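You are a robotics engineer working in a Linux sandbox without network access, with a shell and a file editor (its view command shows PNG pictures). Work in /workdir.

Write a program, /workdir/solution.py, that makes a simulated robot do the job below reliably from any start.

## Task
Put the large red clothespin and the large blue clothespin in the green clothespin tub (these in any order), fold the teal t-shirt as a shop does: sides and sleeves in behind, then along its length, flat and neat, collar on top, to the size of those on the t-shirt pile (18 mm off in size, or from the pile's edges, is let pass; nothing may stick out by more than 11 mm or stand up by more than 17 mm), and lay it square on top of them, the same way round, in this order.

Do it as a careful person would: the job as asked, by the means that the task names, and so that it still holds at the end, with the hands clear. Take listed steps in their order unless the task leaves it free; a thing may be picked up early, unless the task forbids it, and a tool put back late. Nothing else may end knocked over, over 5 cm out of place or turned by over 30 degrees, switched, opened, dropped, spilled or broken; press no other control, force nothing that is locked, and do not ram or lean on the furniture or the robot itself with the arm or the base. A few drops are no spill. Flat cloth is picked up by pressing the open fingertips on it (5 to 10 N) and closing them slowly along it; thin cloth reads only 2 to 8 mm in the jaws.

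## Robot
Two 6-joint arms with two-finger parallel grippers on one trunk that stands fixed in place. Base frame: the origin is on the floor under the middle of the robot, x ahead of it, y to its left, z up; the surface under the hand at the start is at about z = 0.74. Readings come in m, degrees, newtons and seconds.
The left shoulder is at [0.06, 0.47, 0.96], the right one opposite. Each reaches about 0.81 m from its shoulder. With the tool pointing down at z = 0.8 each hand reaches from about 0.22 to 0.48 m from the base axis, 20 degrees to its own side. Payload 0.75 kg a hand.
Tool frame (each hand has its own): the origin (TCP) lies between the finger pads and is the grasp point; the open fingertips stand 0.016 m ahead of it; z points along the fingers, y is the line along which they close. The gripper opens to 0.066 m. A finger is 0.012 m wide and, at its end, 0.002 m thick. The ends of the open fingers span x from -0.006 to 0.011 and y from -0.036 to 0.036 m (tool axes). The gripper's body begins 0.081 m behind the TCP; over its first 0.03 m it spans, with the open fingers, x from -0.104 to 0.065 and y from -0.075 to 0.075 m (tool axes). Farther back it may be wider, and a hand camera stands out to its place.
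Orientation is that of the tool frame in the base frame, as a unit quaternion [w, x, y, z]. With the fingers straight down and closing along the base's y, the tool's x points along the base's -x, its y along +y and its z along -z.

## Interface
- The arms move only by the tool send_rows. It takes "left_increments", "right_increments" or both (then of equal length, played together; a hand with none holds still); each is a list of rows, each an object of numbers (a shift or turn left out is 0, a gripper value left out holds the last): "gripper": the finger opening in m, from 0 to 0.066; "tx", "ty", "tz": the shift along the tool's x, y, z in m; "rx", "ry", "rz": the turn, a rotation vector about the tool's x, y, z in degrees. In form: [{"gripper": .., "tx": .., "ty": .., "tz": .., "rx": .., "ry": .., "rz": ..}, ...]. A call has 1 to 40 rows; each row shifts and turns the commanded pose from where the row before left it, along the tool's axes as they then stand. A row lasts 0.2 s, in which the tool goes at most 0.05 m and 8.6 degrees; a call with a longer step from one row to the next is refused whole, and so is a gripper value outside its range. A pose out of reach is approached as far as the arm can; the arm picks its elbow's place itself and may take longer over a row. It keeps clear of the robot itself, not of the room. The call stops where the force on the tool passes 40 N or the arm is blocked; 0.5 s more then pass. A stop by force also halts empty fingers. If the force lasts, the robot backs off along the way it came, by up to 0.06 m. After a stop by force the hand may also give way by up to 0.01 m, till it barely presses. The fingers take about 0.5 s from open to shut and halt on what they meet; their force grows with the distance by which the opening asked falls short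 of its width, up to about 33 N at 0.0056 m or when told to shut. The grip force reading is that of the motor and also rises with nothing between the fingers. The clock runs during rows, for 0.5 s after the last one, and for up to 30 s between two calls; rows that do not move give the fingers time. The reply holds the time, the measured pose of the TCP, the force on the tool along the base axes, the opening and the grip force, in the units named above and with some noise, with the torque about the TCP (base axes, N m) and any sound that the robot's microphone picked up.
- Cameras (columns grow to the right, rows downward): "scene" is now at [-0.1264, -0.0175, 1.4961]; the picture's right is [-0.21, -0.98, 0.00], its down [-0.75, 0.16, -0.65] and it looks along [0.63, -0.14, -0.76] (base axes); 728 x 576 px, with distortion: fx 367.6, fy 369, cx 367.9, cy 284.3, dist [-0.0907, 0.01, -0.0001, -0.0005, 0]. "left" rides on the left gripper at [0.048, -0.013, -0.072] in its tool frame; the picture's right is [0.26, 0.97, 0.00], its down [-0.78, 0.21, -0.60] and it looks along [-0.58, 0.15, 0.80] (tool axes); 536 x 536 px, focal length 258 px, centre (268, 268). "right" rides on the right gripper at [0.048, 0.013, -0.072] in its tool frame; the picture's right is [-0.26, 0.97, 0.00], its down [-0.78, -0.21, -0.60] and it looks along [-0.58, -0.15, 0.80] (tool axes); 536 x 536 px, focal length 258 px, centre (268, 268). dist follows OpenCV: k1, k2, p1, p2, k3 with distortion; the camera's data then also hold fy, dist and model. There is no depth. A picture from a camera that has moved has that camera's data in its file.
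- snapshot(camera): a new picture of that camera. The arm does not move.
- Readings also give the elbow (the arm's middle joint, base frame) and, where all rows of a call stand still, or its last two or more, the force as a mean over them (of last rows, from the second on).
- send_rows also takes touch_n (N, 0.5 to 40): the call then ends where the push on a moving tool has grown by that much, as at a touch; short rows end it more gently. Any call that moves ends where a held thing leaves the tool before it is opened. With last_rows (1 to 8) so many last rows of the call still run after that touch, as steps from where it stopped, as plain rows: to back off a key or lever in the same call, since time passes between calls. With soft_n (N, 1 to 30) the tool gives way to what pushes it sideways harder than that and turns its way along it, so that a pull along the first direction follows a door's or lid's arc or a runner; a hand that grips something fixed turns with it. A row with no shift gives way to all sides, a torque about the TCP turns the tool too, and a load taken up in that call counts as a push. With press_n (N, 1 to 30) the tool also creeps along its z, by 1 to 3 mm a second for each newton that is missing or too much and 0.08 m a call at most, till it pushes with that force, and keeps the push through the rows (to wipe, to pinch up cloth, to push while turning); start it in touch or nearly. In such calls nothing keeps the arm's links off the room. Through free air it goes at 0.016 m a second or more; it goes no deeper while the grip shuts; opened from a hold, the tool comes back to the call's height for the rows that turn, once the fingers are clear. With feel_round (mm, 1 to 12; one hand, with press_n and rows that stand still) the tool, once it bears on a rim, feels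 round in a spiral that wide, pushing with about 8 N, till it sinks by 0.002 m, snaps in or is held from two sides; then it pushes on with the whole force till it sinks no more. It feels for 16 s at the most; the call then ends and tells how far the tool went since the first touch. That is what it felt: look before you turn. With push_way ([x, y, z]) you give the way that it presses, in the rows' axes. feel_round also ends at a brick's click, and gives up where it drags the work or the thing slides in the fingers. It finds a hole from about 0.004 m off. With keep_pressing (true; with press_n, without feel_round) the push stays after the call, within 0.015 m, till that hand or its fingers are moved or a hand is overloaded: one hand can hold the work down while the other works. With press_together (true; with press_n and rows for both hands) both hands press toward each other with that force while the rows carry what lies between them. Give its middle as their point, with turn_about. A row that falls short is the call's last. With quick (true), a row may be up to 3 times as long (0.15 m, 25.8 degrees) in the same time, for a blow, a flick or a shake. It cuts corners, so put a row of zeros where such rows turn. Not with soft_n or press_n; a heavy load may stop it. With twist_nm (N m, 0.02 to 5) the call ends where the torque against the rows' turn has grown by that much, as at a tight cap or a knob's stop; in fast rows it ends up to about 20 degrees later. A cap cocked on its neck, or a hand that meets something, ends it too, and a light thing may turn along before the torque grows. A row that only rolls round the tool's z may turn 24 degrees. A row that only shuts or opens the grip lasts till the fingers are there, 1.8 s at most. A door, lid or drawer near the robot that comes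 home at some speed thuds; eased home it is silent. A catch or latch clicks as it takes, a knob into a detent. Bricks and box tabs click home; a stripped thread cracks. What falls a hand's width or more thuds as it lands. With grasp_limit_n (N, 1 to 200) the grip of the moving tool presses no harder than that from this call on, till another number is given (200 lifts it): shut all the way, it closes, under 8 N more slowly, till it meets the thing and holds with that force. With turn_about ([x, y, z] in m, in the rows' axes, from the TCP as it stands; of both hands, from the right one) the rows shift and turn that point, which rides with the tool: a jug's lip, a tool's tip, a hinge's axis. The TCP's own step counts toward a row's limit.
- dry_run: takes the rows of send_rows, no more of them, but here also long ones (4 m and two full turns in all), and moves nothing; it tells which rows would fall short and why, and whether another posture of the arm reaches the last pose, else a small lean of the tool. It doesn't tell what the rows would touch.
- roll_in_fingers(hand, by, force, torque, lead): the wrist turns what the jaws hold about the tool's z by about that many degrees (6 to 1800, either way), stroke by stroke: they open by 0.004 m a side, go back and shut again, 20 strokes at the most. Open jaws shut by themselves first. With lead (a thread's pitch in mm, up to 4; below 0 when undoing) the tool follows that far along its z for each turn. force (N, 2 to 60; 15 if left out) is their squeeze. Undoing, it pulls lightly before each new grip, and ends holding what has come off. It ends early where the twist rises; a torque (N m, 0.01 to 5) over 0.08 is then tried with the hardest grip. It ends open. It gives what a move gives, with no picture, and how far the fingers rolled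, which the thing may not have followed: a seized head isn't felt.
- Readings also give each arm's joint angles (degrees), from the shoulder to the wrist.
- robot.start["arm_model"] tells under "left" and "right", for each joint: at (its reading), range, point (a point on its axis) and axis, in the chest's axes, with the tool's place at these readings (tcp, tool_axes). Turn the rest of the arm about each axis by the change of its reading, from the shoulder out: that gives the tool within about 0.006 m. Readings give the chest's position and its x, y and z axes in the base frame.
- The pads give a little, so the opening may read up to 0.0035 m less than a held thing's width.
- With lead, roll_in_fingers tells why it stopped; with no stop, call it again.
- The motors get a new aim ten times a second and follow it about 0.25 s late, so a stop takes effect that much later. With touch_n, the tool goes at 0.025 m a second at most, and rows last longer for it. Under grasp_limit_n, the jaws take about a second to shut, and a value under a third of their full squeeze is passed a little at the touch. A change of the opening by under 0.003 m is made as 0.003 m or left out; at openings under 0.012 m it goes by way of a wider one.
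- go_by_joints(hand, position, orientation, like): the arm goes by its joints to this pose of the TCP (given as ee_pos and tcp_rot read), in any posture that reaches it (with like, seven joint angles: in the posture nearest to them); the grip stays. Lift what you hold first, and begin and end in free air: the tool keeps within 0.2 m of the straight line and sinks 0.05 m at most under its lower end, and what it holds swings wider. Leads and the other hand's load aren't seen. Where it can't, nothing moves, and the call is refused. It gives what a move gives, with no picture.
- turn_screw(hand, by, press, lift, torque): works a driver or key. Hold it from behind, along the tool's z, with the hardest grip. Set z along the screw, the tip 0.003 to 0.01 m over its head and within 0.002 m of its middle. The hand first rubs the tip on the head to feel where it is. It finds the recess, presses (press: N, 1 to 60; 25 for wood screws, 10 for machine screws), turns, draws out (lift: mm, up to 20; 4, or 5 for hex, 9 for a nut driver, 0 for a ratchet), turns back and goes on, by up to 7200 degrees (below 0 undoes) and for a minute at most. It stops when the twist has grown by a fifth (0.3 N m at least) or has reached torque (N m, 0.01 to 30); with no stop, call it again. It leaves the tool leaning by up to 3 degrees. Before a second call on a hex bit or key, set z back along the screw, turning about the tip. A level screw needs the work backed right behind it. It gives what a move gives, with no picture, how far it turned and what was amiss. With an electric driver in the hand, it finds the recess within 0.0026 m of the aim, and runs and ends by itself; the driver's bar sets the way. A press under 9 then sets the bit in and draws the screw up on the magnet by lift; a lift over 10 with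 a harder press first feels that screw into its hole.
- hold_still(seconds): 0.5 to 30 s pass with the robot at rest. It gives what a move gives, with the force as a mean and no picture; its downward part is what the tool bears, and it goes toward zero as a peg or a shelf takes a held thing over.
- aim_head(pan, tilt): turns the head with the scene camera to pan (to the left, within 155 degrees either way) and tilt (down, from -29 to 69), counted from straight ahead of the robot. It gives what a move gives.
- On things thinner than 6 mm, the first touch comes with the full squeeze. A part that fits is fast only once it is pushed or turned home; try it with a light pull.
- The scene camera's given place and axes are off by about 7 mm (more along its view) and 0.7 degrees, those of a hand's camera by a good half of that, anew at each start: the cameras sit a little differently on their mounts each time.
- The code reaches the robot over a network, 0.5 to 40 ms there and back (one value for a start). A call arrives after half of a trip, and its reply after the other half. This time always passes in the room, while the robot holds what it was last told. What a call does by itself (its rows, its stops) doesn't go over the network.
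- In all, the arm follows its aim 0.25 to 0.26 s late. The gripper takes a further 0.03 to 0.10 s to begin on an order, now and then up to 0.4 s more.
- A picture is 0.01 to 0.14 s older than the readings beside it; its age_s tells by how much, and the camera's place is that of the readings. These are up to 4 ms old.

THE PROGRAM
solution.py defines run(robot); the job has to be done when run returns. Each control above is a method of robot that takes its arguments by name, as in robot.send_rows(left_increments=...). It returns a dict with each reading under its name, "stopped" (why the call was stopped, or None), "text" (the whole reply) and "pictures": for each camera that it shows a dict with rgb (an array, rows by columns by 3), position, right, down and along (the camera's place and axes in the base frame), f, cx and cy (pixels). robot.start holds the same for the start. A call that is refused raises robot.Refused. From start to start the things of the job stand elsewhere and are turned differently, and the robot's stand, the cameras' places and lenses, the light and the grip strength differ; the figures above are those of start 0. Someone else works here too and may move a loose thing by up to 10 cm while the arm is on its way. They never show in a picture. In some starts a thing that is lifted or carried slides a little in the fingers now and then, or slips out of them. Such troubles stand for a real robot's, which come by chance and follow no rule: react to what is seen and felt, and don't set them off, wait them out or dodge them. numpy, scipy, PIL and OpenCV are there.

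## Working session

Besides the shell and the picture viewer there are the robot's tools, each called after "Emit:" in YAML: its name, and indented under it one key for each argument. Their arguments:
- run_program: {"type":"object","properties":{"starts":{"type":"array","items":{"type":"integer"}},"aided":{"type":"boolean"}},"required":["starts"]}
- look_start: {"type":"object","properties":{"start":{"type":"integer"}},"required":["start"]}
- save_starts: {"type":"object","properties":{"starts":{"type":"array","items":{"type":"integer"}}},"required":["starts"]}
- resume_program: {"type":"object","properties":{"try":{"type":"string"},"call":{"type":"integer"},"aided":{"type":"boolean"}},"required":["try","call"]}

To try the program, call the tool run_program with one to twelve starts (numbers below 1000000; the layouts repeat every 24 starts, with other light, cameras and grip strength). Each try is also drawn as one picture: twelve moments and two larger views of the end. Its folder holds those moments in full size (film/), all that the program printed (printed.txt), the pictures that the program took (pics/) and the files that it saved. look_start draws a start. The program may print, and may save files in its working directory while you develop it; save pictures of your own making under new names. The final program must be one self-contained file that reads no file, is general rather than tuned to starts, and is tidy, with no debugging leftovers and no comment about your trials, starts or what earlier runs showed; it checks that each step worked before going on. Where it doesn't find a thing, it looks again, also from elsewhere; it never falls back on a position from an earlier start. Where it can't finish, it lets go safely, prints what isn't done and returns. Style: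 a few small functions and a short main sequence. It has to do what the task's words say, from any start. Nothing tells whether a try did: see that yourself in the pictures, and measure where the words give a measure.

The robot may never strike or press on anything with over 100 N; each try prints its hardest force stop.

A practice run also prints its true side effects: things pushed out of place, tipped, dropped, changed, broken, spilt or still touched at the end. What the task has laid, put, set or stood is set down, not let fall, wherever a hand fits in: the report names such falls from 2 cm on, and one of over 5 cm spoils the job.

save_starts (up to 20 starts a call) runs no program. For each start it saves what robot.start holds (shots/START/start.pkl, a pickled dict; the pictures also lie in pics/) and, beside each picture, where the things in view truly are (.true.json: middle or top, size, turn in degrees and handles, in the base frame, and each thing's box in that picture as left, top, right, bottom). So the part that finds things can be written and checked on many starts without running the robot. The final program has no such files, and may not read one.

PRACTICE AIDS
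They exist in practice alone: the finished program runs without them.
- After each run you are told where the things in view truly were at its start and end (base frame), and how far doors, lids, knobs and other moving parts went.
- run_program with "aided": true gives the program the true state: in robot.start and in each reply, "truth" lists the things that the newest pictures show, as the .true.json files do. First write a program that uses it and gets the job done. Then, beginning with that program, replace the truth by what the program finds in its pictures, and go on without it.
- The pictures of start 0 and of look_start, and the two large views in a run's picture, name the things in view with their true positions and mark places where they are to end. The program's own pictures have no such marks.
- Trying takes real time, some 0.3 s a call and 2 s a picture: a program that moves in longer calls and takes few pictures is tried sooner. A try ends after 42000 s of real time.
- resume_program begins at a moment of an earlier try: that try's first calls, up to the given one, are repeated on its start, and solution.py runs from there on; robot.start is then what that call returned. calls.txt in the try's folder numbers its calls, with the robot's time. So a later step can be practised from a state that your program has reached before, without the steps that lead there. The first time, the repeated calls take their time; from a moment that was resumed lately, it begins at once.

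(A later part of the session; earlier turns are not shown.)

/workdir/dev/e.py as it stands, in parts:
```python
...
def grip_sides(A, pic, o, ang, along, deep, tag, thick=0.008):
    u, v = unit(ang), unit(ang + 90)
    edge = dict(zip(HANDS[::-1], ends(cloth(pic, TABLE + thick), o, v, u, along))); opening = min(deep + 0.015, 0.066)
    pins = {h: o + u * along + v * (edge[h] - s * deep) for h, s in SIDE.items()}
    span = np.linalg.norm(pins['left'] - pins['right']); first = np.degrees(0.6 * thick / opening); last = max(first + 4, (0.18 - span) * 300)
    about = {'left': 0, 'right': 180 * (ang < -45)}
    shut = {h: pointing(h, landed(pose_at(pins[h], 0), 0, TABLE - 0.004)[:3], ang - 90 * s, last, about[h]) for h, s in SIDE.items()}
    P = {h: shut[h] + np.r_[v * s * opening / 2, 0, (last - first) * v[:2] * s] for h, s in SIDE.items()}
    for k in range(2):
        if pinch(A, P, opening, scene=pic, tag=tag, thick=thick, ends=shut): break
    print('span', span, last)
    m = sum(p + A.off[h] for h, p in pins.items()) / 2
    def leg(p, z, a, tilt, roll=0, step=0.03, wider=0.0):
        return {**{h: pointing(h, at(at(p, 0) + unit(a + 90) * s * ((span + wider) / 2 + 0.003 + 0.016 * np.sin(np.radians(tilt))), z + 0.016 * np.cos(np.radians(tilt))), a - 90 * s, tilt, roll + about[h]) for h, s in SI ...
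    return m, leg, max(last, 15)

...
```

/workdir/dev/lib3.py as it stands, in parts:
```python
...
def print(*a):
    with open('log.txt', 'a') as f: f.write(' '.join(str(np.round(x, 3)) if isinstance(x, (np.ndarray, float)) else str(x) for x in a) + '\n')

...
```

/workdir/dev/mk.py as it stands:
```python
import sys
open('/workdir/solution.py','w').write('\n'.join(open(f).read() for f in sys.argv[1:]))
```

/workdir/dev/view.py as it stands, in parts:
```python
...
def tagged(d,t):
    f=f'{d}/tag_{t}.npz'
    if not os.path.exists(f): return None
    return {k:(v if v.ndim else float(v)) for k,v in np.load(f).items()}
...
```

```bash
cd /workdir; sed -i "s/about = {'left': 0, 'right': 180 \* (ang < -45)}/about = {'left': 0, 'right': 0}/" dev/e.py; python3 dev/mk.py dev/lib3.py dev/e.py; cd /tmp/w; python3 /tmp/t.py 0 1 2 7 9 2>&1 | awk '{k=$1" "$2; if (k!=p || n>12) {print; n=0} else n++; p=k}' | head -70
```

```text
WRIST right [0.33  0.055 0.744] [-17.  62. 166.] t 128.0
0 201.4
WRIST right [0.33  0.055 0.744] [-17.  62. 166.] t 128.0
1 201.0
WRIST right [0.332 0.019 0.745] [-19.  54. 167.] t 128.2
2 190.5
7 201.2
WRIST right [0.332 0.019 0.745] [-19.  54. 167.] t 128.2
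9 188.9
```

Emit:
run_program:
  starts: [0,1,3,4,5,6,7,10,15,16,17,23]
  aided: true

```text
start 0: the program ran to its end; ended at 180 s after 93 calls; force stops 1, the hardest at 43 N; side effects: tee pile was pushed out of place; picture: runs/016_start0/film.png
truly, at the start (base frame, m): large red clothespin middle [0.292, 0.067, 0.748], turned 167.0 degrees; peg tub top [0.553, 0.215, 0.744], turned -64.0 degrees; large blue clothespin middle [0.448, 0.064, 0.748], turned -96.0 degrees; teal t-shirt middle [0.483, -0.173, 0.768], its own corners (two of the hem, then the upper outer ends) [[0.485, -0.216, 0.743], [0.425, -0.2, 0.741], [0.506, -0.033, 0.741], [0.524, -0.251, 0.745]], the middle of its top edge [0.539, -0.223, 0.742], 22% lying open
truly, at the end (base frame, m): large red clothespin middle [0.647, 0.411, 0.752], turned 114.0 degrees; peg tub top [0.661, 0.417, 0.744], turned -66.0 degrees; large blue clothespin middle [0.682, 0.414, 0.752], turned -67.0 degrees; teal t-shirt middle [0.372, 0.062, 0.753], its own corners (two of the hem, then the upper outer ends) [[0.437, 0.158, 0.745], [0.455, 0.01, 0.742], [0.455, 0.054, 0.741], [0.412, 0.097, 0.745]], the middle of its top edge [0.512, 0.052, 0.742], 33% lying open; folded orange t-shirt middle [0.43, -0.193, 0.771], turned -79.0 degrees; folded yellow t-shirt middle [0.441, -0.19, 0.75], turned -80.0 degrees; red shop towel middle [0.623, 0.676, 0.758], its own corners [[0.579, 0.685, 0.741], [0.543, 0.618, 0.755], [0.661, 0.527, 0.742], [0.641, 0.803, 0.741]], 33% lying open; green clothespin tub middle [0.661, 0.417, 0.76], turned -66.0 degrees

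start 1: the program ran to its end; ended at 197 s after 105 calls; force stops 0; side effects: tee pile was pushed out of place; picture: runs/016_start1/film.png
truly, at the start (base frame, m): large red clothespin middle [0.439, 0.055, 0.748], turned -58.0 degrees; peg tub top [0.531, 0.215, 0.744], turned -55.0 degrees; large blue clothespin middle [0.288, 0.086, 0.748], turned -112.0 degrees; teal t-shirt middle [0.479, -0.22, 0.768], its own corners (two of the hem, then the upper outer ends) [[0.495, -0.26, 0.743], [0.433, -0.265, 0.741], [0.455, -0.08, 0.741], [0.543, -0.28, 0.745]], the middle of its top edge [0.549, -0.249, 0.742], 22% lying open; green clothespin tub middle [0.531, 0.215, 0.76], turned -55.0 degrees
truly, at the end (base frame, m): large red clothespin middle [0.65, 0.411, 0.752], turned -61.0 degrees; peg tub top [0.657, 0.423, 0.744], turned -58.0 degrees; large blue clothespin middle [0.674, 0.428, 0.752], turned -59.0 degrees; teal t-shirt middle [0.374, -0.216, 0.789], its own corners (two of the hem, then the upper outer ends) [[0.47, -0.124, 0.789], [0.317, -0.11, 0.747], [0.403, -0.308, 0.782], [0.409, -0.112, 0.743]], the middle of its top edge [0.529, -0.249, 0.783], 36% lying open; green clothespin tub middle [0.657, 0.423, 0.76], turned -58.0 degrees; red shop towel middle [0.623, 0.677, 0.758], its own corners [[0.579, 0.685, 0.741], [0.543, 0.618, 0.755], [0.661, 0.528, 0.742], [0.64, 0.804, 0.741]], 33% lying open

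start 3: the program ran to its end; ended at 237 s after 130 calls; force stops 1, the hardest at 46 N; side effects: tee pile was pushed out of place; picture: runs/016_start3/film.png
truly, at the start (base frame, m): large red clothespin middle [0.242, 0.277, 0.748], turned 79.0 degrees; peg tub top [0.46, 0.087, 0.744], turned -106.0 degrees; large blue clothespin middle [0.314, 0.074, 0.748], turned -57.0 degrees; teal t-shirt middle [0.303, -0.173, 0.768], its own corners (two of the hem, then the upper outer ends) [[0.307, -0.215, 0.743], [0.246, -0.203, 0.741], [0.317, -0.031, 0.741], [0.348, -0.248, 0.745]], the middle of its top edge [0.362, -0.219, 0.742], 22% lying open; green clothespin tub middle [0.46, 0.087, 0.76], turned -106.0 degrees
truly, at the end (base frame, m): large red clothespin middle [0.636, 0.429, 0.752], turned 75.0 degrees; peg tub top [0.659, 0.421, 0.744], turned -104.0 degrees; large blue clothespin middle [0.653, 0.417, 0.752], turned -105.0 degrees; teal t-shirt middle [0.326, -0.23, 0.797], its own corners (two of the hem, then the upper outer ends) [[0.428, -0.118, 0.783], [0.411, -0.309, 0.777], [0.288, -0.305, 0.788], [0.258, -0.204, 0.789]], the middle of its top edge [0.369, -0.265, 0.797], 28% lying open; folded orange t-shirt middle [0.371, -0.208, 0.771], turned -82.0 degrees; folded yellow t-shirt middle [0.383, -0.204, 0.75], turned -83.0 degrees; red shop towel middle [0.523, 0.676, 0.758], its own corners [[0.479, 0.685, 0.741], [0.443, 0.618, 0.755], [0.561, 0.527, 0.742], [0.541, 0.803, 0.741]], 33% lying open; green clothespin tub middle [0.659, 0.421, 0.76], turned -104.0 degrees

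start 4: the program ran to its end; ended at 202 s after 104 calls; force stops 1, the hardest at 48 N; side effects: tee pile was pushed out of place; picture: runs/016_start4/film.png
truly, at the start (base frame, m): large red clothespin middle [0.302, 0.197, 0.748], turned -70.0 degrees; peg tub top [0.554, 0.218, 0.744], turned -124.0 degrees; large blue clothespin middle [0.381, 0.116, 0.748], turned -107.0 degrees; teal t-shirt middle [0.47, -0.106, 0.768], its own corners (two of the hem, then the upper outer ends) [[0.484, -0.146, 0.743], [0.422, -0.149, 0.741], [0.45, 0.035, 0.741], [0.532, -0.168, 0.745]], the middle of its top edge [0.538, -0.137, 0.742], 22% lying open; green clothespin tub middle [0.554, 0.218, 0.76], turned -124.0 degrees
truly, at the end (base frame, m): large red clothespin middle [0.667, 0.408, 0.752], turned 54.0 degrees; peg tub top [0.66, 0.428, 0.744], turned -125.0 degrees; large blue clothespin middle [0.643, 0.43, 0.752], turned 53.0 degrees; teal t-shirt middle [0.34, 0.051, 0.758], its own corners (two of the hem, then the upper outer ends) [[0.433, 0.192, 0.754], [0.417, -0.049, 0.745], [0.361, -0.058, 0.756], [0.34, 0.165, 0.75]], the middle of its top edge [0.392, -0.032, 0.755], 30% lying open; folded orange t-shirt middle [0.409, -0.217, 0.771], turned -75.0 degrees; folded yellow t-shirt middle [0.42, -0.213, 0.75], turned -76.0 degrees; green clothespin tub middle [0.66, 0.428, 0.76], turned -125.0 degrees; red shop towel middle [0.623, 0.726, 0.758], its own corners [[0.579, 0.735, 0.741], [0.543, 0.668, 0.755], [0.661, 0.577, 0.742], [0.641, 0.853, 0.741]], 33% lying open

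start 5: the program ran to its end; ended at 203 s after 104 calls; force stops 0; side effects: tee pile was pushed out of place; picture: runs/016_start5/film.png
truly, at the start (base frame, m): large red clothespin middle [0.282, 0.29, 0.748], turned 41.0 degrees; peg tub top [0.544, 0.256, 0.744], turned -117.0 degrees; large blue clothespin middle [0.383, 0.234, 0.748], turned 91.0 degrees; teal t-shirt middle [0.474, -0.177, 0.768], its own corners (two of the hem, then the upper outer ends) [[0.494, -0.216, 0.743], [0.433, -0.227, 0.741], [0.435, -0.04, 0.741], [0.544, -0.231, 0.745]], the middle of its top edge [0.546, -0.199, 0.742], 22% lying open; green clothespin tub middle [0.544, 0.256, 0.76], turned -117.0 degrees
truly, at the end (base frame, m): large red clothespin middle [0.672, 0.424, 0.752], turned 67.0 degrees; peg tub top [0.659, 0.433, 0.744], turned -111.0 degrees; large blue clothespin middle [0.646, 0.436, 0.752], turned -108.0 degrees; teal t-shirt middle [0.394, -0.216, 0.772], its own corners (two of the hem, then the upper outer ends) [[0.225, 0.001, 0.751], [0.461, -0.146, 0.75], [0.41, -0.368, 0.752], [0.445, -0.151, 0.785]], the middle of its top edge [0.55, -0.273, 0.783], 49% lying open; folded orange t-shirt middle [0.432, -0.261, 0.771], turned -87.0 degrees; folded yellow t-shirt middle [0.445, -0.26, 0.75], turned -88.0 degrees; green clothespin tub middle [0.659, 0.433, 0.76], turned -111.0 degrees; red shop towel middle [0.623, 0.726, 0.758], its own corners [[0.579, 0.735, 0.741], [0.543, 0.668, 0.755], [0.661, 0.577, 0.742], [0.641, 0.853, 0.741]], 33% lying open

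start 6: the program ran to its end; ended at 190 s after 105 calls; force stops 1, the hardest at 40 N; side effects: tee pile was pushed out of place; picture: runs/016_start6/film.png
truly, at the start (base frame, m): large red clothespin middle [0.328, 0.131, 0.748], turned -88.0 degrees; peg tub top [0.586, 0.096, 0.744], turned -123.0 degrees; large blue clothespin middle [0.397, 0.208, 0.748], turned 88.0 degrees; teal t-shirt middle [0.536, -0.2, 0.768], its own corners (two of the hem, then the upper outer ends) [[0.551, -0.24, 0.743], [0.489, -0.244, 0.741], [0.513, -0.059, 0.741], [0.599, -0.261, 0.745]], the middle of its top edge [0.605, -0.229, 0.742], 22% lying open; green clothespin tub middle [0.586, 0.096, 0.76], turned -123.0 degrees
truly, at the end (base frame, m): large red clothespin middle [0.676, 0.411, 0.752], turned -124.0 degrees; peg tub top [0.662, 0.42, 0.744], turned -126.0 degrees; large blue clothespin middle [0.685, 0.395, 0.752], turned 55.0 degrees; teal t-shirt middle [0.316, -0.3, 0.72], its own corners (two of the hem, then the upper outer ends) [[0.41, -0.177, 0.743], [0.458, -0.367, 0.783], [0.241, -0.361, 0.663], [0.202, -0.134, 0.608]], the middle of its top edge [0.263, -0.347, 0.553], 36% lying open; folded orange t-shirt middle [0.424, -0.286, 0.771], turned -90.0 degrees; green clothespin tub middle [0.662, 0.42, 0.76], turned -126.0 degrees

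start 7: the program ran to its end; ended at 210 s after 120 calls; force stops 0; side effects: tee pile was pushed out of place; picture: runs/016_start7/film.png
truly, at the start (base frame, m): large red clothespin middle [0.332, 0.145, 0.748], turned -72.0 degrees; peg tub top [0.534, 0.153, 0.744], turned -73.0 degrees; large blue clothespin middle [0.422, 0.123, 0.748], turned -74.0 degrees; teal t-shirt middle [0.521, -0.183, 0.768], its own corners (two of the hem, then the upper outer ends) [[0.517, -0.226, 0.743], [0.46, -0.202, 0.741], [0.564, -0.047, 0.741], [0.551, -0.266, 0.745]], the middle of its top edge [0.57, -0.241, 0.742], 22% lying open; green clothespin tub middle [0.534, 0.153, 0.76], turned -73.0 degrees
truly, at the end (base frame, m): large red clothespin middle [0.644, 0.417, 0.752], turned -75.0 degrees; peg tub top [0.661, 0.42, 0.744], turned -73.0 degrees; large blue clothespin middle [0.677, 0.424, 0.752], turned -72.0 degrees; teal t-shirt middle [0.394, -0.191, 0.766], its own corners (two of the hem, then the upper outer ends) [[0.353, 0.04, 0.754], [0.449, -0.088, 0.749], [0.352, -0.317, 0.752], [0.523, -0.124, 0.746]], the middle of its top edge [0.478, -0.296, 0.783], 38% lying open; folded orange t-shirt middle [0.509, -0.253, 0.771], turned -120.0 degrees; folded yellow t-shirt middle [0.502, -0.289, 0.75], turned -119.0 degrees; green clothespin tub middle [0.661, 0.42, 0.76], turned -73.0 degrees

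start 10: the program ran to its end; ended at 201 s after 110 calls; force stops 2, the hardest at 56 N; side effects: tee pile was pushed out of place; picture: runs/016_start10/film.png
truly, at the start (base frame, m): large red clothespin middle [0.302, 0.21, 0.748], turned 15.0 degrees; peg tub top [0.465, 0.265, 0.744], turned -108.0 degrees; large blue clothespin middle [0.263, 0.338, 0.748], turned -114.0 degrees; teal t-shirt middle [0.438, 0.036, 0.768], its own corners (two of the hem, then the upper outer ends) [[0.453, -0.004, 0.743], [0.392, -0.008, 0.741], [0.415, 0.177, 0.741], [0.502, -0.025, 0.745]], the middle of its top edge [0.507, 0.007, 0.742], 22% lying open; green clothespin tub middle [0.465, 0.265, 0.76], turned -108.0 degrees
truly, at the end (base frame, m): large red clothespin middle [0.648, 0.434, 0.752], turned -112.0 degrees; peg tub top [0.66, 0.424, 0.744], turned -110.0 degrees; large blue clothespin middle [0.674, 0.416, 0.752], turned -112.0 degrees; teal t-shirt middle [0.379, 0.036, 0.754], its own corners (two of the hem, then the upper outer ends) [[0.47, 0.127, 0.745], [0.473, 0.004, 0.745], [0.454, 0.014, 0.744], [0.376, 0.253, 0.741]], the middle of its top edge [0.482, 0.042, 0.741], 39% lying open; folded orange t-shirt middle [0.372, -0.245, 0.771], turned -81.0 degrees; folded yellow t-shirt middle [0.382, -0.242, 0.75], turned -82.0 degrees; green clothespin tub middle [0.66, 0.424, 0.76], turned -110.0 degrees

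start 15: the program ran to its end; ended at 205 s after 110 calls; force stops 2, the hardest at 50 N; side effects: tee pile was pushed out of place; large red clothespin was let fall 2 cm into its place; picture: runs/016_start15/film.png
truly, at the start (base frame, m): large red clothespin middle [0.319, 0.225, 0.748], turned 55.0 degrees; peg tub top [0.564, 0.336, 0.744], turned -108.0 degrees; large blue clothespin middle [0.446, 0.231, 0.748], turned -133.0 degrees; teal t-shirt middle [0.472, 0.031, 0.768], its own corners (two of the hem, then the upper outer ends) [[0.46, -0.011, 0.743], [0.408, 0.024, 0.741], [0.54, 0.156, 0.741], [0.485, -0.057, 0.745]], the middle of its top edge [0.509, -0.035, 0.742], 22% lying open; green clothespin tub middle [0.564, 0.336, 0.76], turned -108.0 degrees
truly, at the end (base frame, m): large red clothespin middle [0.67, 0.417, 0.752], turned -112.0 degrees; peg tub top [0.66, 0.431, 0.744], turned -109.0 degrees; large blue clothespin middle [0.645, 0.435, 0.752], turned -114.0 degrees; teal t-shirt middle [0.365, 0.055, 0.755], its own corners (two of the hem, then the upper outer ends) [[0.465, 0.155, 0.742], [0.44, 0.005, 0.743], [0.428, 0.041, 0.741], [0.364, 0.221, 0.741]], the middle of its top edge [0.492, 0.069, 0.742], 33% lying open; folded orange t-shirt middle [0.369, -0.226, 0.771], turned -82.0 degrees; folded yellow t-shirt middle [0.379, -0.224, 0.75], turned -84.0 degrees; green clothespin tub middle [0.66, 0.431, 0.76], turned -109.0 degrees

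start 16: the program ran to its end; ended at 185 s after 97 calls; force stops 0; side effects: tee pile was pushed out of place; picture: runs/016_start16/film.png
truly, at the start (base frame, m): large red clothespin middle [0.306, 0.103, 0.748], turned -55.0 degrees; peg tub top [0.532, 0.129, 0.744], turned -114.0 degrees; large blue clothespin middle [0.276, 0.222, 0.748], turned -95.0 degrees; teal t-shirt middle [0.512, -0.122, 0.768], its own corners (two of the hem, then the upper outer ends) [[0.531, -0.161, 0.743], [0.47, -0.171, 0.741], [0.474, 0.015, 0.741], [0.582, -0.176, 0.745]], the middle of its top edge [0.584, -0.144, 0.742], 22% lying open; green clothespin tub middle [0.532, 0.129, 0.76], turned -114.0 degrees
truly, at the end (base frame, m): large red clothespin middle [0.642, 0.426, 0.752], turned -109.0 degrees; peg tub top [0.659, 0.421, 0.744], turned -110.0 degrees; large blue clothespin middle [0.671, 0.415, 0.752], turned -114.0 degrees; teal t-shirt middle [0.326, -0.232, 0.772], its own corners (two of the hem, then the upper outer ends) [[0.384, 0.0, 0.743], [0.235, 0.007, 0.742], [0.352, -0.26, 0.782], [0.297, -0.353, 0.751]], the middle of its top edge [0.383, -0.416, 0.742], 44% lying open; folded orange t-shirt middle [0.379, -0.236, 0.771], turned -88.0 degrees; green clothespin tub middle [0.659, 0.421, 0.76], turned -110.0 degrees; red shop towel middle [0.623, 0.726, 0.758], its own corners [[0.579, 0.735, 0.741], [0.543, 0.668, 0.755], [0.661, 0.577, 0.742], [0.641, 0.853, 0.741]], 33% lying open

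start 17: the program ran to its end; ended at 207 s after 105 calls; force stops 1, the hardest at 48 N; side effects: tee pile was pushed out of place; large blue clothespin was let fall 3 cm into its place; picture: runs/016_start17/film.png
truly, at the start (base frame, m): large red clothespin middle [0.462, 0.135, 0.748], turned -122.0 degrees; peg tub top [0.576, 0.312, 0.744], turned -96.0 degrees; large blue clothespin middle [0.405, 0.284, 0.748], turned -122.0 degrees; teal t-shirt middle [0.501, -0.026, 0.768], its own corners (two of the hem, then the upper outer ends) [[0.498, -0.07, 0.743], [0.44, -0.048, 0.741], [0.538, 0.111, 0.741], [0.533, -0.109, 0.745]], the middle of its top edge [0.551, -0.082, 0.742], 22% lying open; green clothespin tub middle [0.576, 0.312, 0.76], turned -96.0 degrees
truly, at the end (base frame, m): large red clothespin middle [0.646, 0.423, 0.752], turned -99.0 degrees; peg tub top [0.662, 0.426, 0.744], turned -98.0 degrees; large blue clothespin middle [0.675, 0.425, 0.752], turned 81.0 degrees; teal t-shirt middle [0.376, 0.052, 0.753], its own corners (two of the hem, then the upper outer ends) [[0.432, 0.192, 0.752], [0.463, -0.011, 0.744], [0.379, 0.03, 0.749], [0.384, 0.225, 0.741]], the middle of its top edge [0.52, 0.012, 0.742], 38% lying open; folded orange t-shirt middle [0.404, -0.229, 0.771], turned -92.0 degrees; folded yellow t-shirt middle [0.412, -0.233, 0.75], turned -93.0 degrees; green clothespin tub middle [0.662, 0.426, 0.76], turned -98.0 degrees

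start 23: the program ran to its end; ended at 185 s after 96 calls; force stops 0; side effects: tee pile was pushed out of place; picture: runs/016_start23/film.png
truly, at the start (base frame, m): large red clothespin middle [0.294, 0.342, 0.748], turned 132.0 degrees; peg tub top [0.463, 0.253, 0.744], turned -93.0 degrees; large blue clothespin middle [0.272, 0.241, 0.748], turned -86.0 degrees; teal t-shirt middle [0.488, -0.028, 0.768], its own corners (two of the hem, then the upper outer ends) [[0.483, -0.071, 0.743], [0.426, -0.045, 0.741], [0.535, 0.107, 0.741], [0.515, -0.112, 0.745]], the middle of its top edge [0.535, -0.087, 0.742], 22% lying open; green clothespin tub middle [0.463, 0.253, 0.76], turned -93.0 degrees
truly, at the end (base frame, m): large red clothespin middle [0.649, 0.43, 0.752], turned 86.0 degrees; peg tub top [0.663, 0.425, 0.744], turned -94.0 degrees; large blue clothespin middle [0.669, 0.422, 0.752], turned -97.0 degrees; teal t-shirt middle [0.346, -0.247, 0.77], its own corners (two of the hem, then the upper outer ends) [[0.425, -0.028, 0.758], [0.264, -0.013, 0.742], [0.36, -0.262, 0.782], [0.317, -0.354, 0.757]], the middle of its top edge [0.424, -0.427, 0.742], 40% lying open; folded orange t-shirt middle [0.432, -0.244, 0.771], turned -87.0 degrees; folded yellow t-shirt middle [0.444, -0.244, 0.75], turned -87.0 degrees; green clothespin tub middle [0.663, 0.425, 0.76], turned -94.0 degrees
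```

```bash
cd /workdir; for s in 0 1 3 4 5 6 7 10 15 16 17 23; do echo "== $s"; grep -E "^variant|Z result|^strip|^span|pinched [MTS]|^packet|^pile|^push" runs/016_start$s/log.txt | cut -c1-150; done; COLS=6 python3 dev/view.py 016 all pack 0.15 0.75 -0.25 0.35 0.002
```

```text
== 0
variant M 0.05 65
Z result -0.178 0.214 -89.798 0.483
strip [0.412 0.282 0.   ] -89.739 0.107 0.48
pinched M [0.0062, 0.0041]
span 0.116 19.184
packet [0.25  0.069 0.   ] 0.0 [0.204 0.222 0.234] 0.27
pile [ 0.487 -0.522  0.   ] 0.0 0.23 0.208
push -0.092 0.324 0.0 0.031
pile [ 0.417 -0.217  0.   ] 5.29 0.226 0.206
packet [0.25  0.069 0.   ] 0.0 [0.204 0.222 0.234] 0.27
pinched T [0.0179, 0.0169]
span 0.174 16.032
== 1
variant M 0.05 20
Z result -0.178 0.209 -89.307 0.49
strip [0.416 0.279 0.   ] -89.214 0.104 0.487
pinched M [0.006, 0.0072]
span 0.106 22.148
packet [0.258 0.073 0.   ] 1.329 [0.204 0.244 0.274] 0.264
packet [0.258 0.073 0.   ] 1.329 [0.204 0.244 0.274] 0.264
pinched S [0.005, 0.0079]
pile [ 0.5  -0.54  0.  ] 32.152 0.232 0.216
push -0.012 0.343 -0.561 -0.009
pile [ 0.396 -0.238  0.   ] 2.161 0.232 0.207
packet [0.245 0.022 0.   ] 16.757 [0.212 0.233 0.267] 0.271
pinched T [0.0072, 0.0038]
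span 0.174 12.751
== 3
variant S 0.045 60
Z result -0.178 0.194 -88.691 0.483
Z result -0.207 0.223 -88.552 0.483
Z result -0.177 0.204 -89.914 0.482
strip [0.414 0.41  0.   ] -89.655 0.101 0.48
pinched M [0.0055, 0.0035]
span 0.1 23.994
packet [0.295 0.071 0.   ] 11.815 [0.255 0.262 0.266] 0.224
pile [ 0.417 -0.505  0.   ] 12.653 0.229 0.209
push 0.012 0.316 -0.221 -0.01
pile [ 0.365 -0.208  0.   ] 9.211 0.226 0.202
packet [0.295 0.07  0.   ] 11.894 [0.255 0.262 0.266] 0.224
pinched T [0.0316, 0.0318]
pinched T [0.0034, 0.0036]
span 0.218 16.032
== 4
variant M 0.035 65
Z result -0.178 0.216 -87.937 0.485
strip [0.408 0.276 0.   ] -88.58 0.107 0.483
pinched M [0.0034, 0.0037]
span 0.144 10.701
packet [0.243 0.06  0.   ] 0.901 [0.24  0.258 0.274] 0.278
packet [0.243 0.06  0.   ] 0.901 [0.24  0.258 0.274] 0.278
pinched S [0.0061, 0.0035]
pile [ 0.414 -0.49   0.   ] 7.496 0.227 0.202
push -0.003 0.25 -0.131 -0.003
pile [ 0.386 -0.245  0.   ] 4.667 0.227 0.203
packet [0.237 0.064 0.   ] -3.516 [0.239 0.279 0.301] 0.275
pinched T [0.011, 0.0134]
span 0.161 12.751
== 5
variant M 0.035 40
Z result -0.178 0.215 -89.75 0.488
strip [0.41 0.28 0.  ] -89.766 0.107 0.486
pinched M [0.004, 0.0037]
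span 0.144 10.786
packet [0.26 0.06 0.  ] -0.397 [0.214 0.254 0.306] 0.282
packet [0.26 0.06 0.  ] -0.397 [0.214 0.254 0.306] 0.282
pinched S [0.0033, 0.0044]
pile [ 0.489 -0.486  0.   ] 10.008 0.231 0.208
push -0.073 0.253 -0.175 0.025
pile [ 0.422 -0.258  0.   ] 2.291 0.229 0.207
packet [0.25 0.06 0.  ] 0.438 [0.216 0.298 0.302] 0.278
pinched T [0.0035, 0.0029]
span 0.212 16.032
== 6
variant S 0.03 60
Z result -0.178 0.218 -89.969 0.482
strip [0.41 0.41 0.  ] -89.854 0.108 0.48
pinched M [0.0448, 0.0403]
pinched M [0.0015, 0.0038]
span 0.148 10.112
packet [0.324 0.014 0.   ] 10.168 [0.268 0.279 0.282] 0.223
pile [ 0.525 -0.578  0.   ] 22.62 0.227 0.21
push -0.065 0.343 -0.395 0.011
pile [ 0.415 -0.276  0.   ] 3.094 0.225 0.205
packet [0.324 0.014 0.   ] 10.168 [0.268 0.279 0.282] 0.223
pinched T [0.0034, 0.0038]
span 0.203 12.751
== 7
variant M 0.05 65
Z result -0.178 0.219 -90.704 0.489
strip [0.409 0.29  0.   ] -90.05 0.109 0.486
pinched M [0.0051, 0.0043]
span 0.118 18.597
packet [0.258 0.058 0.   ] 4.322 [0.219 0.249 0.261] 0.285
packet [0.258 0.058 0.   ] 4.322 [0.219 0.249 0.261] 0.285
pinched S [0.0014, 0.0049]
pile [ 0.56  -0.573  0.   ] 16.557 0.23 0.212
push -0.111 0.384 -0.289 0.025
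pile [ 0.497 -0.247  0.   ] -30.018 0.233 0.203
pile [ 0.497 -0.247  0.   ] -30.018 0.233 0.203
packet [0.257 0.052 0.   ] 7.562 [0.228 0.265 0.26 ] 0.263
pinched T [0.0024, 0.0062]
span 0.196 16.032
== 10
variant M 0.02 65
Z result -0.178 0.205 -90.596 0.49
strip [0.415 0.284 0.   ] -90.295 0.102 0.489
pinched M [0.0048, 0.0044]
span 0.164 11.858
packet [0.255 0.073 0.   ] 2.283 [0.234 0.272 0.312] 0.269
packet [0.255 0.073 0.   ] 2.283 [0.234 0.272 0.312] 0.269
pinched S [0.0041, 0.0051]
pile [ 0.373 -0.457  0.   ] 18.435 0.231 0.209
push 0.057 0.215 -0.322 -0.041
pile [ 0.36  -0.247  0.   ] 8.915 0.229 0.208
packet [ 0.251 -0.006  0.   ] 27.117 [0.191 0.267 0.327] 0.272
pinched T [0.0411, 0.032]
pinched T [0.0388, 0.0252]
span 0.217 12.751
== 15
variant M 0.035 15
Z result -0.178 0.197 -87.783 0.487
strip [0.408 0.275 0.   ] -87.724 0.098 0.483
pinched M [0.0038, 0.0038]
span 0.127 16.032
packet [0.262 0.077 0.   ] -4.939 [0.206 0.245 0.265] 0.267
packet [0.262 0.077 0.   ] -4.939 [0.206 0.245 0.265] 0.267
pinched S [0.0042, 0.0065]
pile [ 0.399 -0.487  0.   ] 16.557 0.237 0.22
push 0.036 0.273 -0.289 -0.023
pile [ 0.365 -0.232  0.   ] 8.915 0.234 0.212
packet [0.248 0.046 0.   ] 1.283 [0.212 0.282 0.24 ] 0.253
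pinched T [0.0281, 0.0213]
pinched T [0.0137, 0.0125]
span 0.186 16.032
== 16
variant S 0.045 20
Z result -0.178 0.203 -88.562 0.482
strip [0.407 0.401 0.   ] -88.754 0.101 0.48
pinched M [0.0249, 0.0229]
span 0.112 20.31
packet [0.306 0.161 0.   ] -0.797 [0.464 0.462 0.478] 0.221
pile [ 0.378 -0.528  0.   ] 6.633 0.225 0.205
push 0.035 0.3 -0.116 -0.016
pile [ 0.373 -0.226  0.   ] 2.291 0.223 0.203
packet [0.306 0.161 0.   ] -0.797 [0.464 0.462 0.478] 0.221
pinched T [0.0035, 0.0052]
span 0.394 12.751
== 17
variant M 0.045 45
Z result -0.178 0.208 -90.217 0.49
strip [0.418 0.292 0.   ] -89.706 0.103 0.488
pinched M [0.0047, 0.0037]
span 0.116 19.182
packet [0.265 0.07  0.   ] 1.813 [0.208 0.236 0.254] 0.283
packet [0.265 0.07  0.   ] 1.813 [0.208 0.236 0.254] 0.283
pinched S [0.0019, 0.0034]
pile [ 0.443 -0.524  0.   ] 0.909 0.229 0.206
push -0.045 0.31 -0.016 0.015
pile [ 0.401 -0.224  0.   ] -1.123 0.227 0.204
packet [0.255 0.056 0.   ] 7.42 [0.216 0.26  0.279] 0.279
pinched T [0.0136, 0.0136]
span 0.201 16.032
== 23
variant S 0.04 60
Z result -0.178 0.206 -90.216 0.478
strip [0.414 0.406 0.   ] -90.101 0.102 0.476
pinched M [0.0203, 0.0226]
span 0.122 17.394
packet [0.314 0.162 0.   ] 0.0 [0.468 0.458 0.472] 0.212
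pile [ 0.48  -0.486  0.   ] 0.0 0.228 0.208
push -0.085 0.264 0.0 0.035
pile [ 0.422 -0.238  0.   ] 3.991 0.227 0.206
packet [0.313 0.164 0.   ] -0.797 [0.466 0.458 0.474] 0.216
pinched T [0.0035, 0.0023]
span 0.388 12.751
```

View /tmp/m.png

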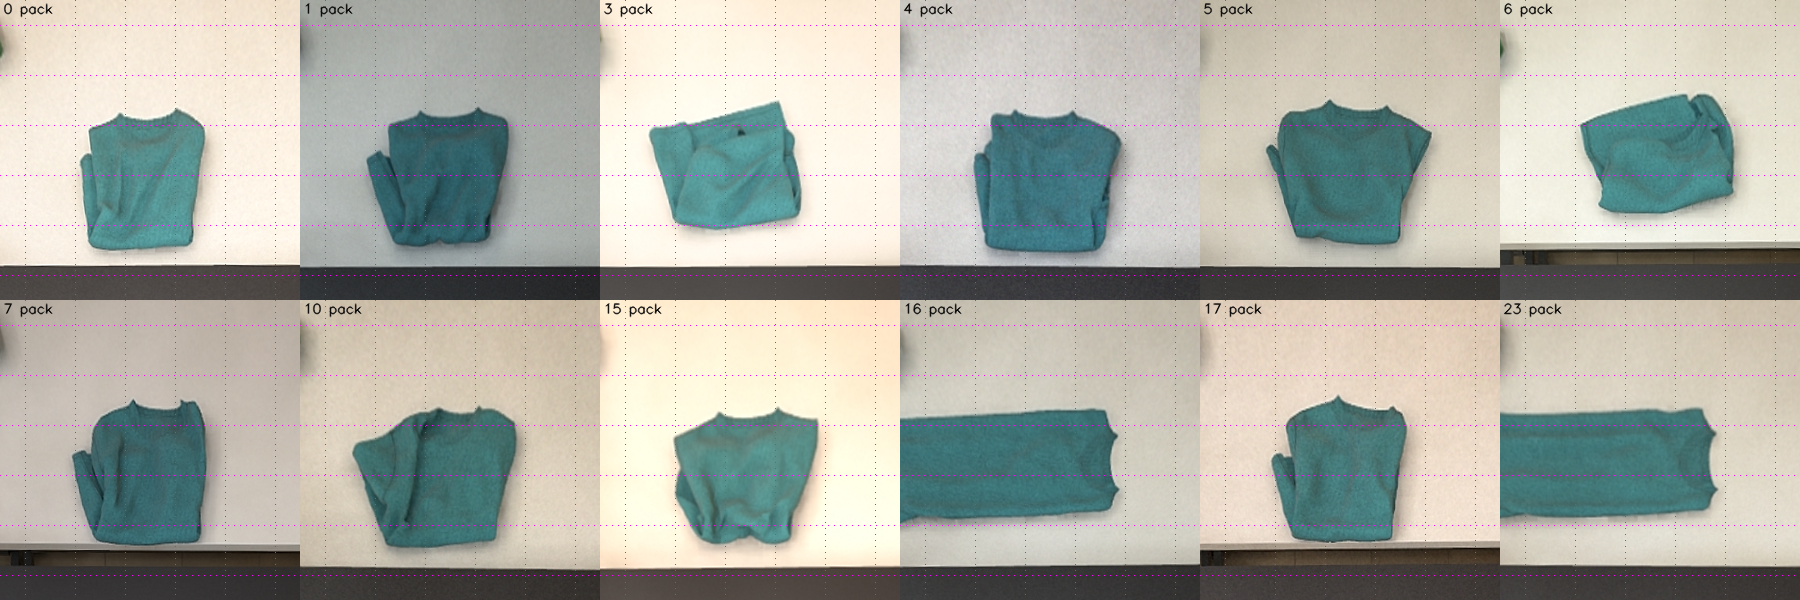

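```bash
cd /workdir; cat dev/view.py; COLS=4 python3 dev/view.py 016 0,1,7,17 @Mup,@Mhang,@Mhangr,@Mlaid; python3 -c "
from PIL import Image; print(Image.open('/tmp/m.png').size)"
```

```text
"""view.py run starts tags [x0 x1 y0 y1 res z]: top views of tagged pictures, one row a start"""
import sys, glob, os; sys.path.insert(0,'/workdir/dev')
from cam import *
def tagged(d,t):
    f=f'{d}/tag_{t}.npz'
    if not os.path.exists(f): return None
    return {k:(v if v.ndim else float(v)) for k,v in np.load(f).items()}
def panel(d,t,box):
    x0,x1,y0,y1,res,z=box; raw=t.startswith('@'); p=tagged(d,t.lstrip('@'))
    H,W=len(np.arange(x1,x0,-res)),len(np.arange(y1,y0,-res))
    if p is None: return np.zeros((H,W,3),np.uint8)
    if raw:
        im=p['rgb']
        if im.shape[1]>600: im=im[20:450,150:650]
        im=cv2.resize(im,(W,H),interpolation=cv2.INTER_AREA)
    else:
        im=ortho(p,z,x0,x1,y0,y1,res)
        for x in np.arange(-1,1.01,0.1):
            r=int(round((x1-x)/res)); c=int(round((y1-x)/res))
            if 0<=r<H: im[r,::6]=(255,0,255)
            if 0<=c<W: im[::6,c]=(255,0,255)
    im=im.copy(); cv2.putText(im,d.split('start')[-1]+' '+t,(3,13),0,0.45,(0,0,0),1,cv2.LINE_AA)
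    return im[:,:,::-1]
if __name__=='__main__':
    run=sys.argv[1]; starts=sys.argv[2].split(','); tags=sys.argv[3].split(',')
    box=[0.2,0.8,-0.33,0.33,0.0025,0.745]; cols=int(os.environ.get('COLS',0))
    for k,v in enumerate(sys.argv[4:]): box[k]=float(v)
    if starts==['all']: starts=sorted([d.split('start')[-1] for d in glob.glob(f'/workdir/runs/{run}_start*')],key=int)
    ims=[panel(f'/workdir/runs/{run}_start{s}',t,box) for s in starts for t in tags]
    cols=cols or len(tags)
    while len(ims)%cols: ims.append(np.zeros_like(ims[0]))
    cv2.imwrite('/tmp/m.png',np.vstack([np.hstack(ims[k:k+cols]) for k in range(0,len(ims),cols)]))
(1056, 964)
```

View /tmp/m.png

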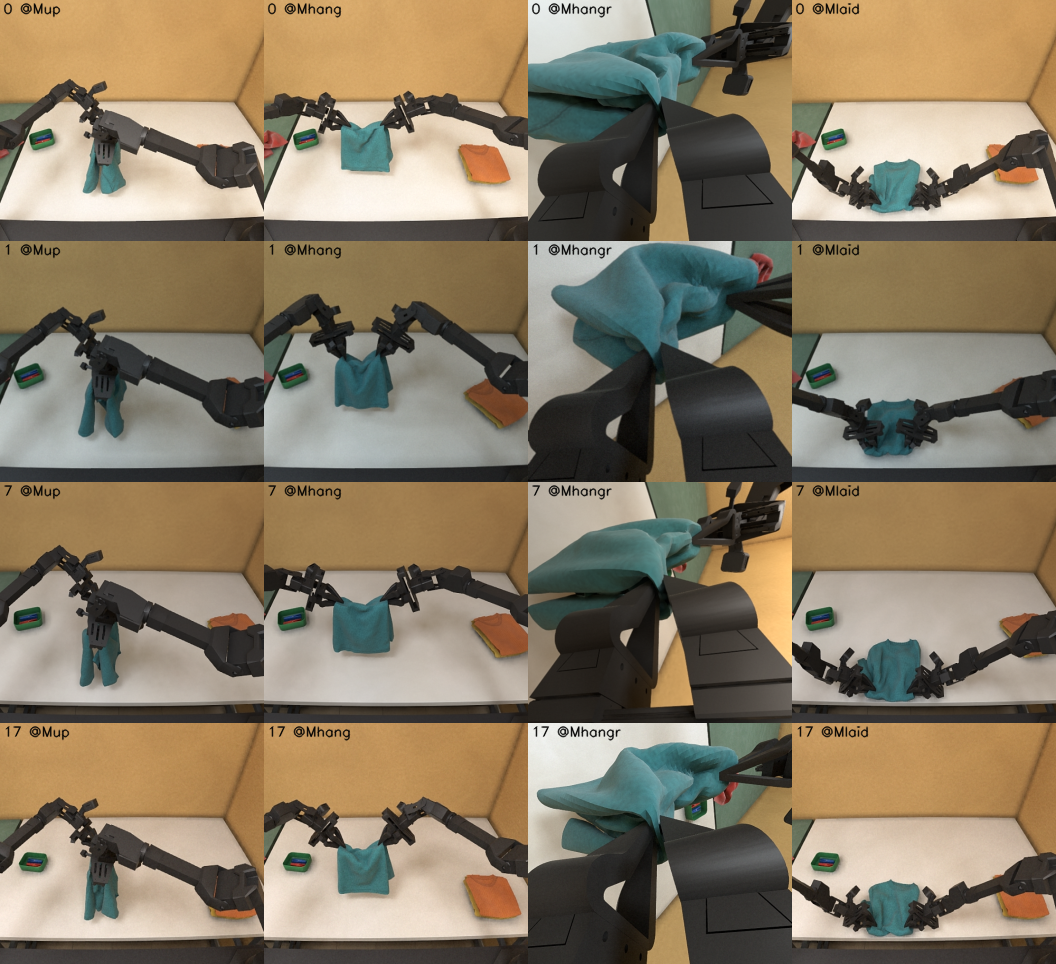

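```bash
cd /workdir; cat > dev/crop.py <<'E'
"""crop.py run starts tags u0 u1 v0 v1 scale"""
import sys,os; sys.path.insert(0,'/workdir/dev')
from view import *
run=sys.argv[1]; starts=sys.argv[2].split(','); tags=sys.argv[3].split(','); u0,u1,v0,v1=map(int,sys.argv[4:8]); k=float(sys.argv[8])
if starts==['all']: starts=sorted([d.split('start')[-1] for d in glob.glob(f'/workdir/runs/{run}_start*')],key=int)
ims=[]
for s in starts:
    for t in tags:
        p=tagged(f'/workdir/runs/{run}_start{s}',t)
        im=np.zeros((v1-v0,u1-u0,3),np.uint8) if p is None else np.clip(p['rgb'][v0:v1,u0:u1]/p['white']*225,0,255).astype(np.uint8)
        im=cv2.resize(im,None,fx=k,fy=k,interpolation=cv2.INTER_CUBIC if k>1 else cv2.INTER_AREA); cv2.putText(im,s+' '+t,(3,13),0,0.45,(255,0,0),1,cv2.LINE_AA); ims.append(im[:,:,::-1])
cols=int(os.environ.get('COLS',0)) or len(tags)
while len(ims)%cols: ims.append(np.zeros_like(ims[0]))
cv2.imwrite(os.environ.get('OUT','/tmp/m.png'),np.vstack([np.hstack(ims[k:k+cols]) for k in range(0,len(ims),cols)]))
E
COLS=4 python3 dev/crop.py 016 0,1,7,17 Mhang,Mlaid 250 440 180 420 2.2; OUT=/tmp/m2.png python3 dev/crop.py 016 0,7 Mprel,Ml,Mprer,Mr 0 536 0 536 0.8; grep -A14 "^strip" runs/016_start0/log.txt | grep -v '!!' | cut -c1-170; grep -A30 "^span" runs/016_start0/log.txt | grep -v '!!' | cut -c1-170 | head -16
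```

```text
strip [0.412 0.282 0.   ] -89.739 0.107 0.48
#53 t=115.3 r=820 l [0.504 0.052 0.787] [-89  -5 -28] err=[-1 -1  3] F=[-6.4, 4.8, 2.0] w=0.0655
#53 t=115.3 r=820 r [0.323 0.045 0.783] [-90   4   0] err=[1 0 1] F=[-6.4, -13.3, 2.7] w=0.0652
#54 snap left Mprel
offset -7 -2 0.927
#55 snap right Mprer
offset 1 1 0.95
#56 t=118.5 r=860 l [0.485 0.051 0.764] [-89 -17 -30] err=[14  0 16] F=[-4.4, 4.8, 8.8] w=0.0062
#56 t=118.5 r=860 r [0.353 0.053 0.756] [-89  20   1] err=[ 1  7 11] F=[0.7, 0.8, 6.4] w=0.0041
#57 snap left Ml
#58 snap right Mr
pinched M [0.0062, 0.0041]
span 0.116 19.184
#59 t=121.4 r=910 l [0.476 0.045 1.009] [-90 -21 -47] err=[ -1  -2 -16] F=[-1.4, 0.3, -4.9] w=0.0062
#59 t=121.4 r=910 r [0.348 0.045 1.007] [-90  24   6] err=[  3  -1 -18] F=[0.0, -0.2, -5.2] w=0.0038
span 0.116 19.184
#59 t=121.4 r=910 l [0.476 0.045 1.009] [-90 -21 -47] err=[ -1  -2 -16] F=[-1.4, 0.3, -4.9] w=0.0062
#59 t=121.4 r=910 r [0.348 0.045 1.007] [-90  24   6] err=[  3  -1 -18] F=[0.0, -0.2, -5.2] w=0.0038
#60 snap scene Mup own=[[0.495, 0.078, 0.794], [0.339, 0.088, 0.795], [0.379, 0.056, 0.806], [0.413, 0.025, 0.848]] neck=[0.419, -0.011, 0.784] open=0.18 top=1.014 
#61 t=125.0 r=966 l [0.47  0.133 1.02 ] [  0  -1 -65] err=[ 0 -3 -7] F=[5.3, -2.9, -2.5] w=0.006
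#61 t=125.0 r=966 r [ 0.467 -0.017  1.024] [-1  0 65] err=[-3 -1 -3] F=[-10.3, -5.5, 0.2] w=0.0038
#62 snap scene Mhang own=[[0.45, 0.141, 0.812], [0.432, 0.01, 0.804], [0.463, 0.037, 0.822], [0.453, 0.069, 0.845]] neck=[0.503, 0.036, 0.785] open=0.13 top=1.024 
#63 snap right Mhangr
#64 t=132.1 r=1081 l [0.294 0.13  0.773] [  0   0 -54] err=[ 4 -3  8] F=[2.1, -0.7, 2.7] w=0.005
#64 t=132.1 r=1081 r [ 0.294 -0.013  0.764] [-1  0 53] err=[ 4  1 -1] F=[5.0, 4.7, -4.8] w=0.0038
#65 snap scene Mlaid own=[[0.438, 0.151, 0.747], [0.46, 0.008, 0.742], [0.461, 0.053, 0.741], [0.416, 0.098, 0.745]] neck=[0.515, 0.053, 0.742] open=0.32 top=0.781 
#66 t=134.1 r=1112 l [0.29  0.189 0.773] [  0   0 -53] err=[ 0 -5 -1] F=[3.2, -2.5, -7.0] w=0.0199
#66 t=134.1 r=1112 r [ 0.289 -0.071  0.77 ] [-1  0 53] err=[-1  3 -3] F=[3.7, 5.2, -6.9] w=0.0202
#67 t=137.2 r=1118 l [0.327 0.496 0.994] [ 0 -1 -1] err=[-3 -4 -6] F=[-1.4, -2.2, -4.7] w=0.0199
#67 t=137.2 r=1118 r [ 0.325 -0.496  0.994] [ 0 -1  1] err=[-5  4 -6] F=[-3.1, 0.5, -3.7] w=0.0202
#68 snap scene pack own=[[0.436, 0.151, 0.746], [0.456, 0.007, 0.742], [0.456, 0.052, 0.741], [0.412, 0.097, 0.745]] neck=[0.512, 0.052, 0.742] open=0.33 top=0.781 [[0.25
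```

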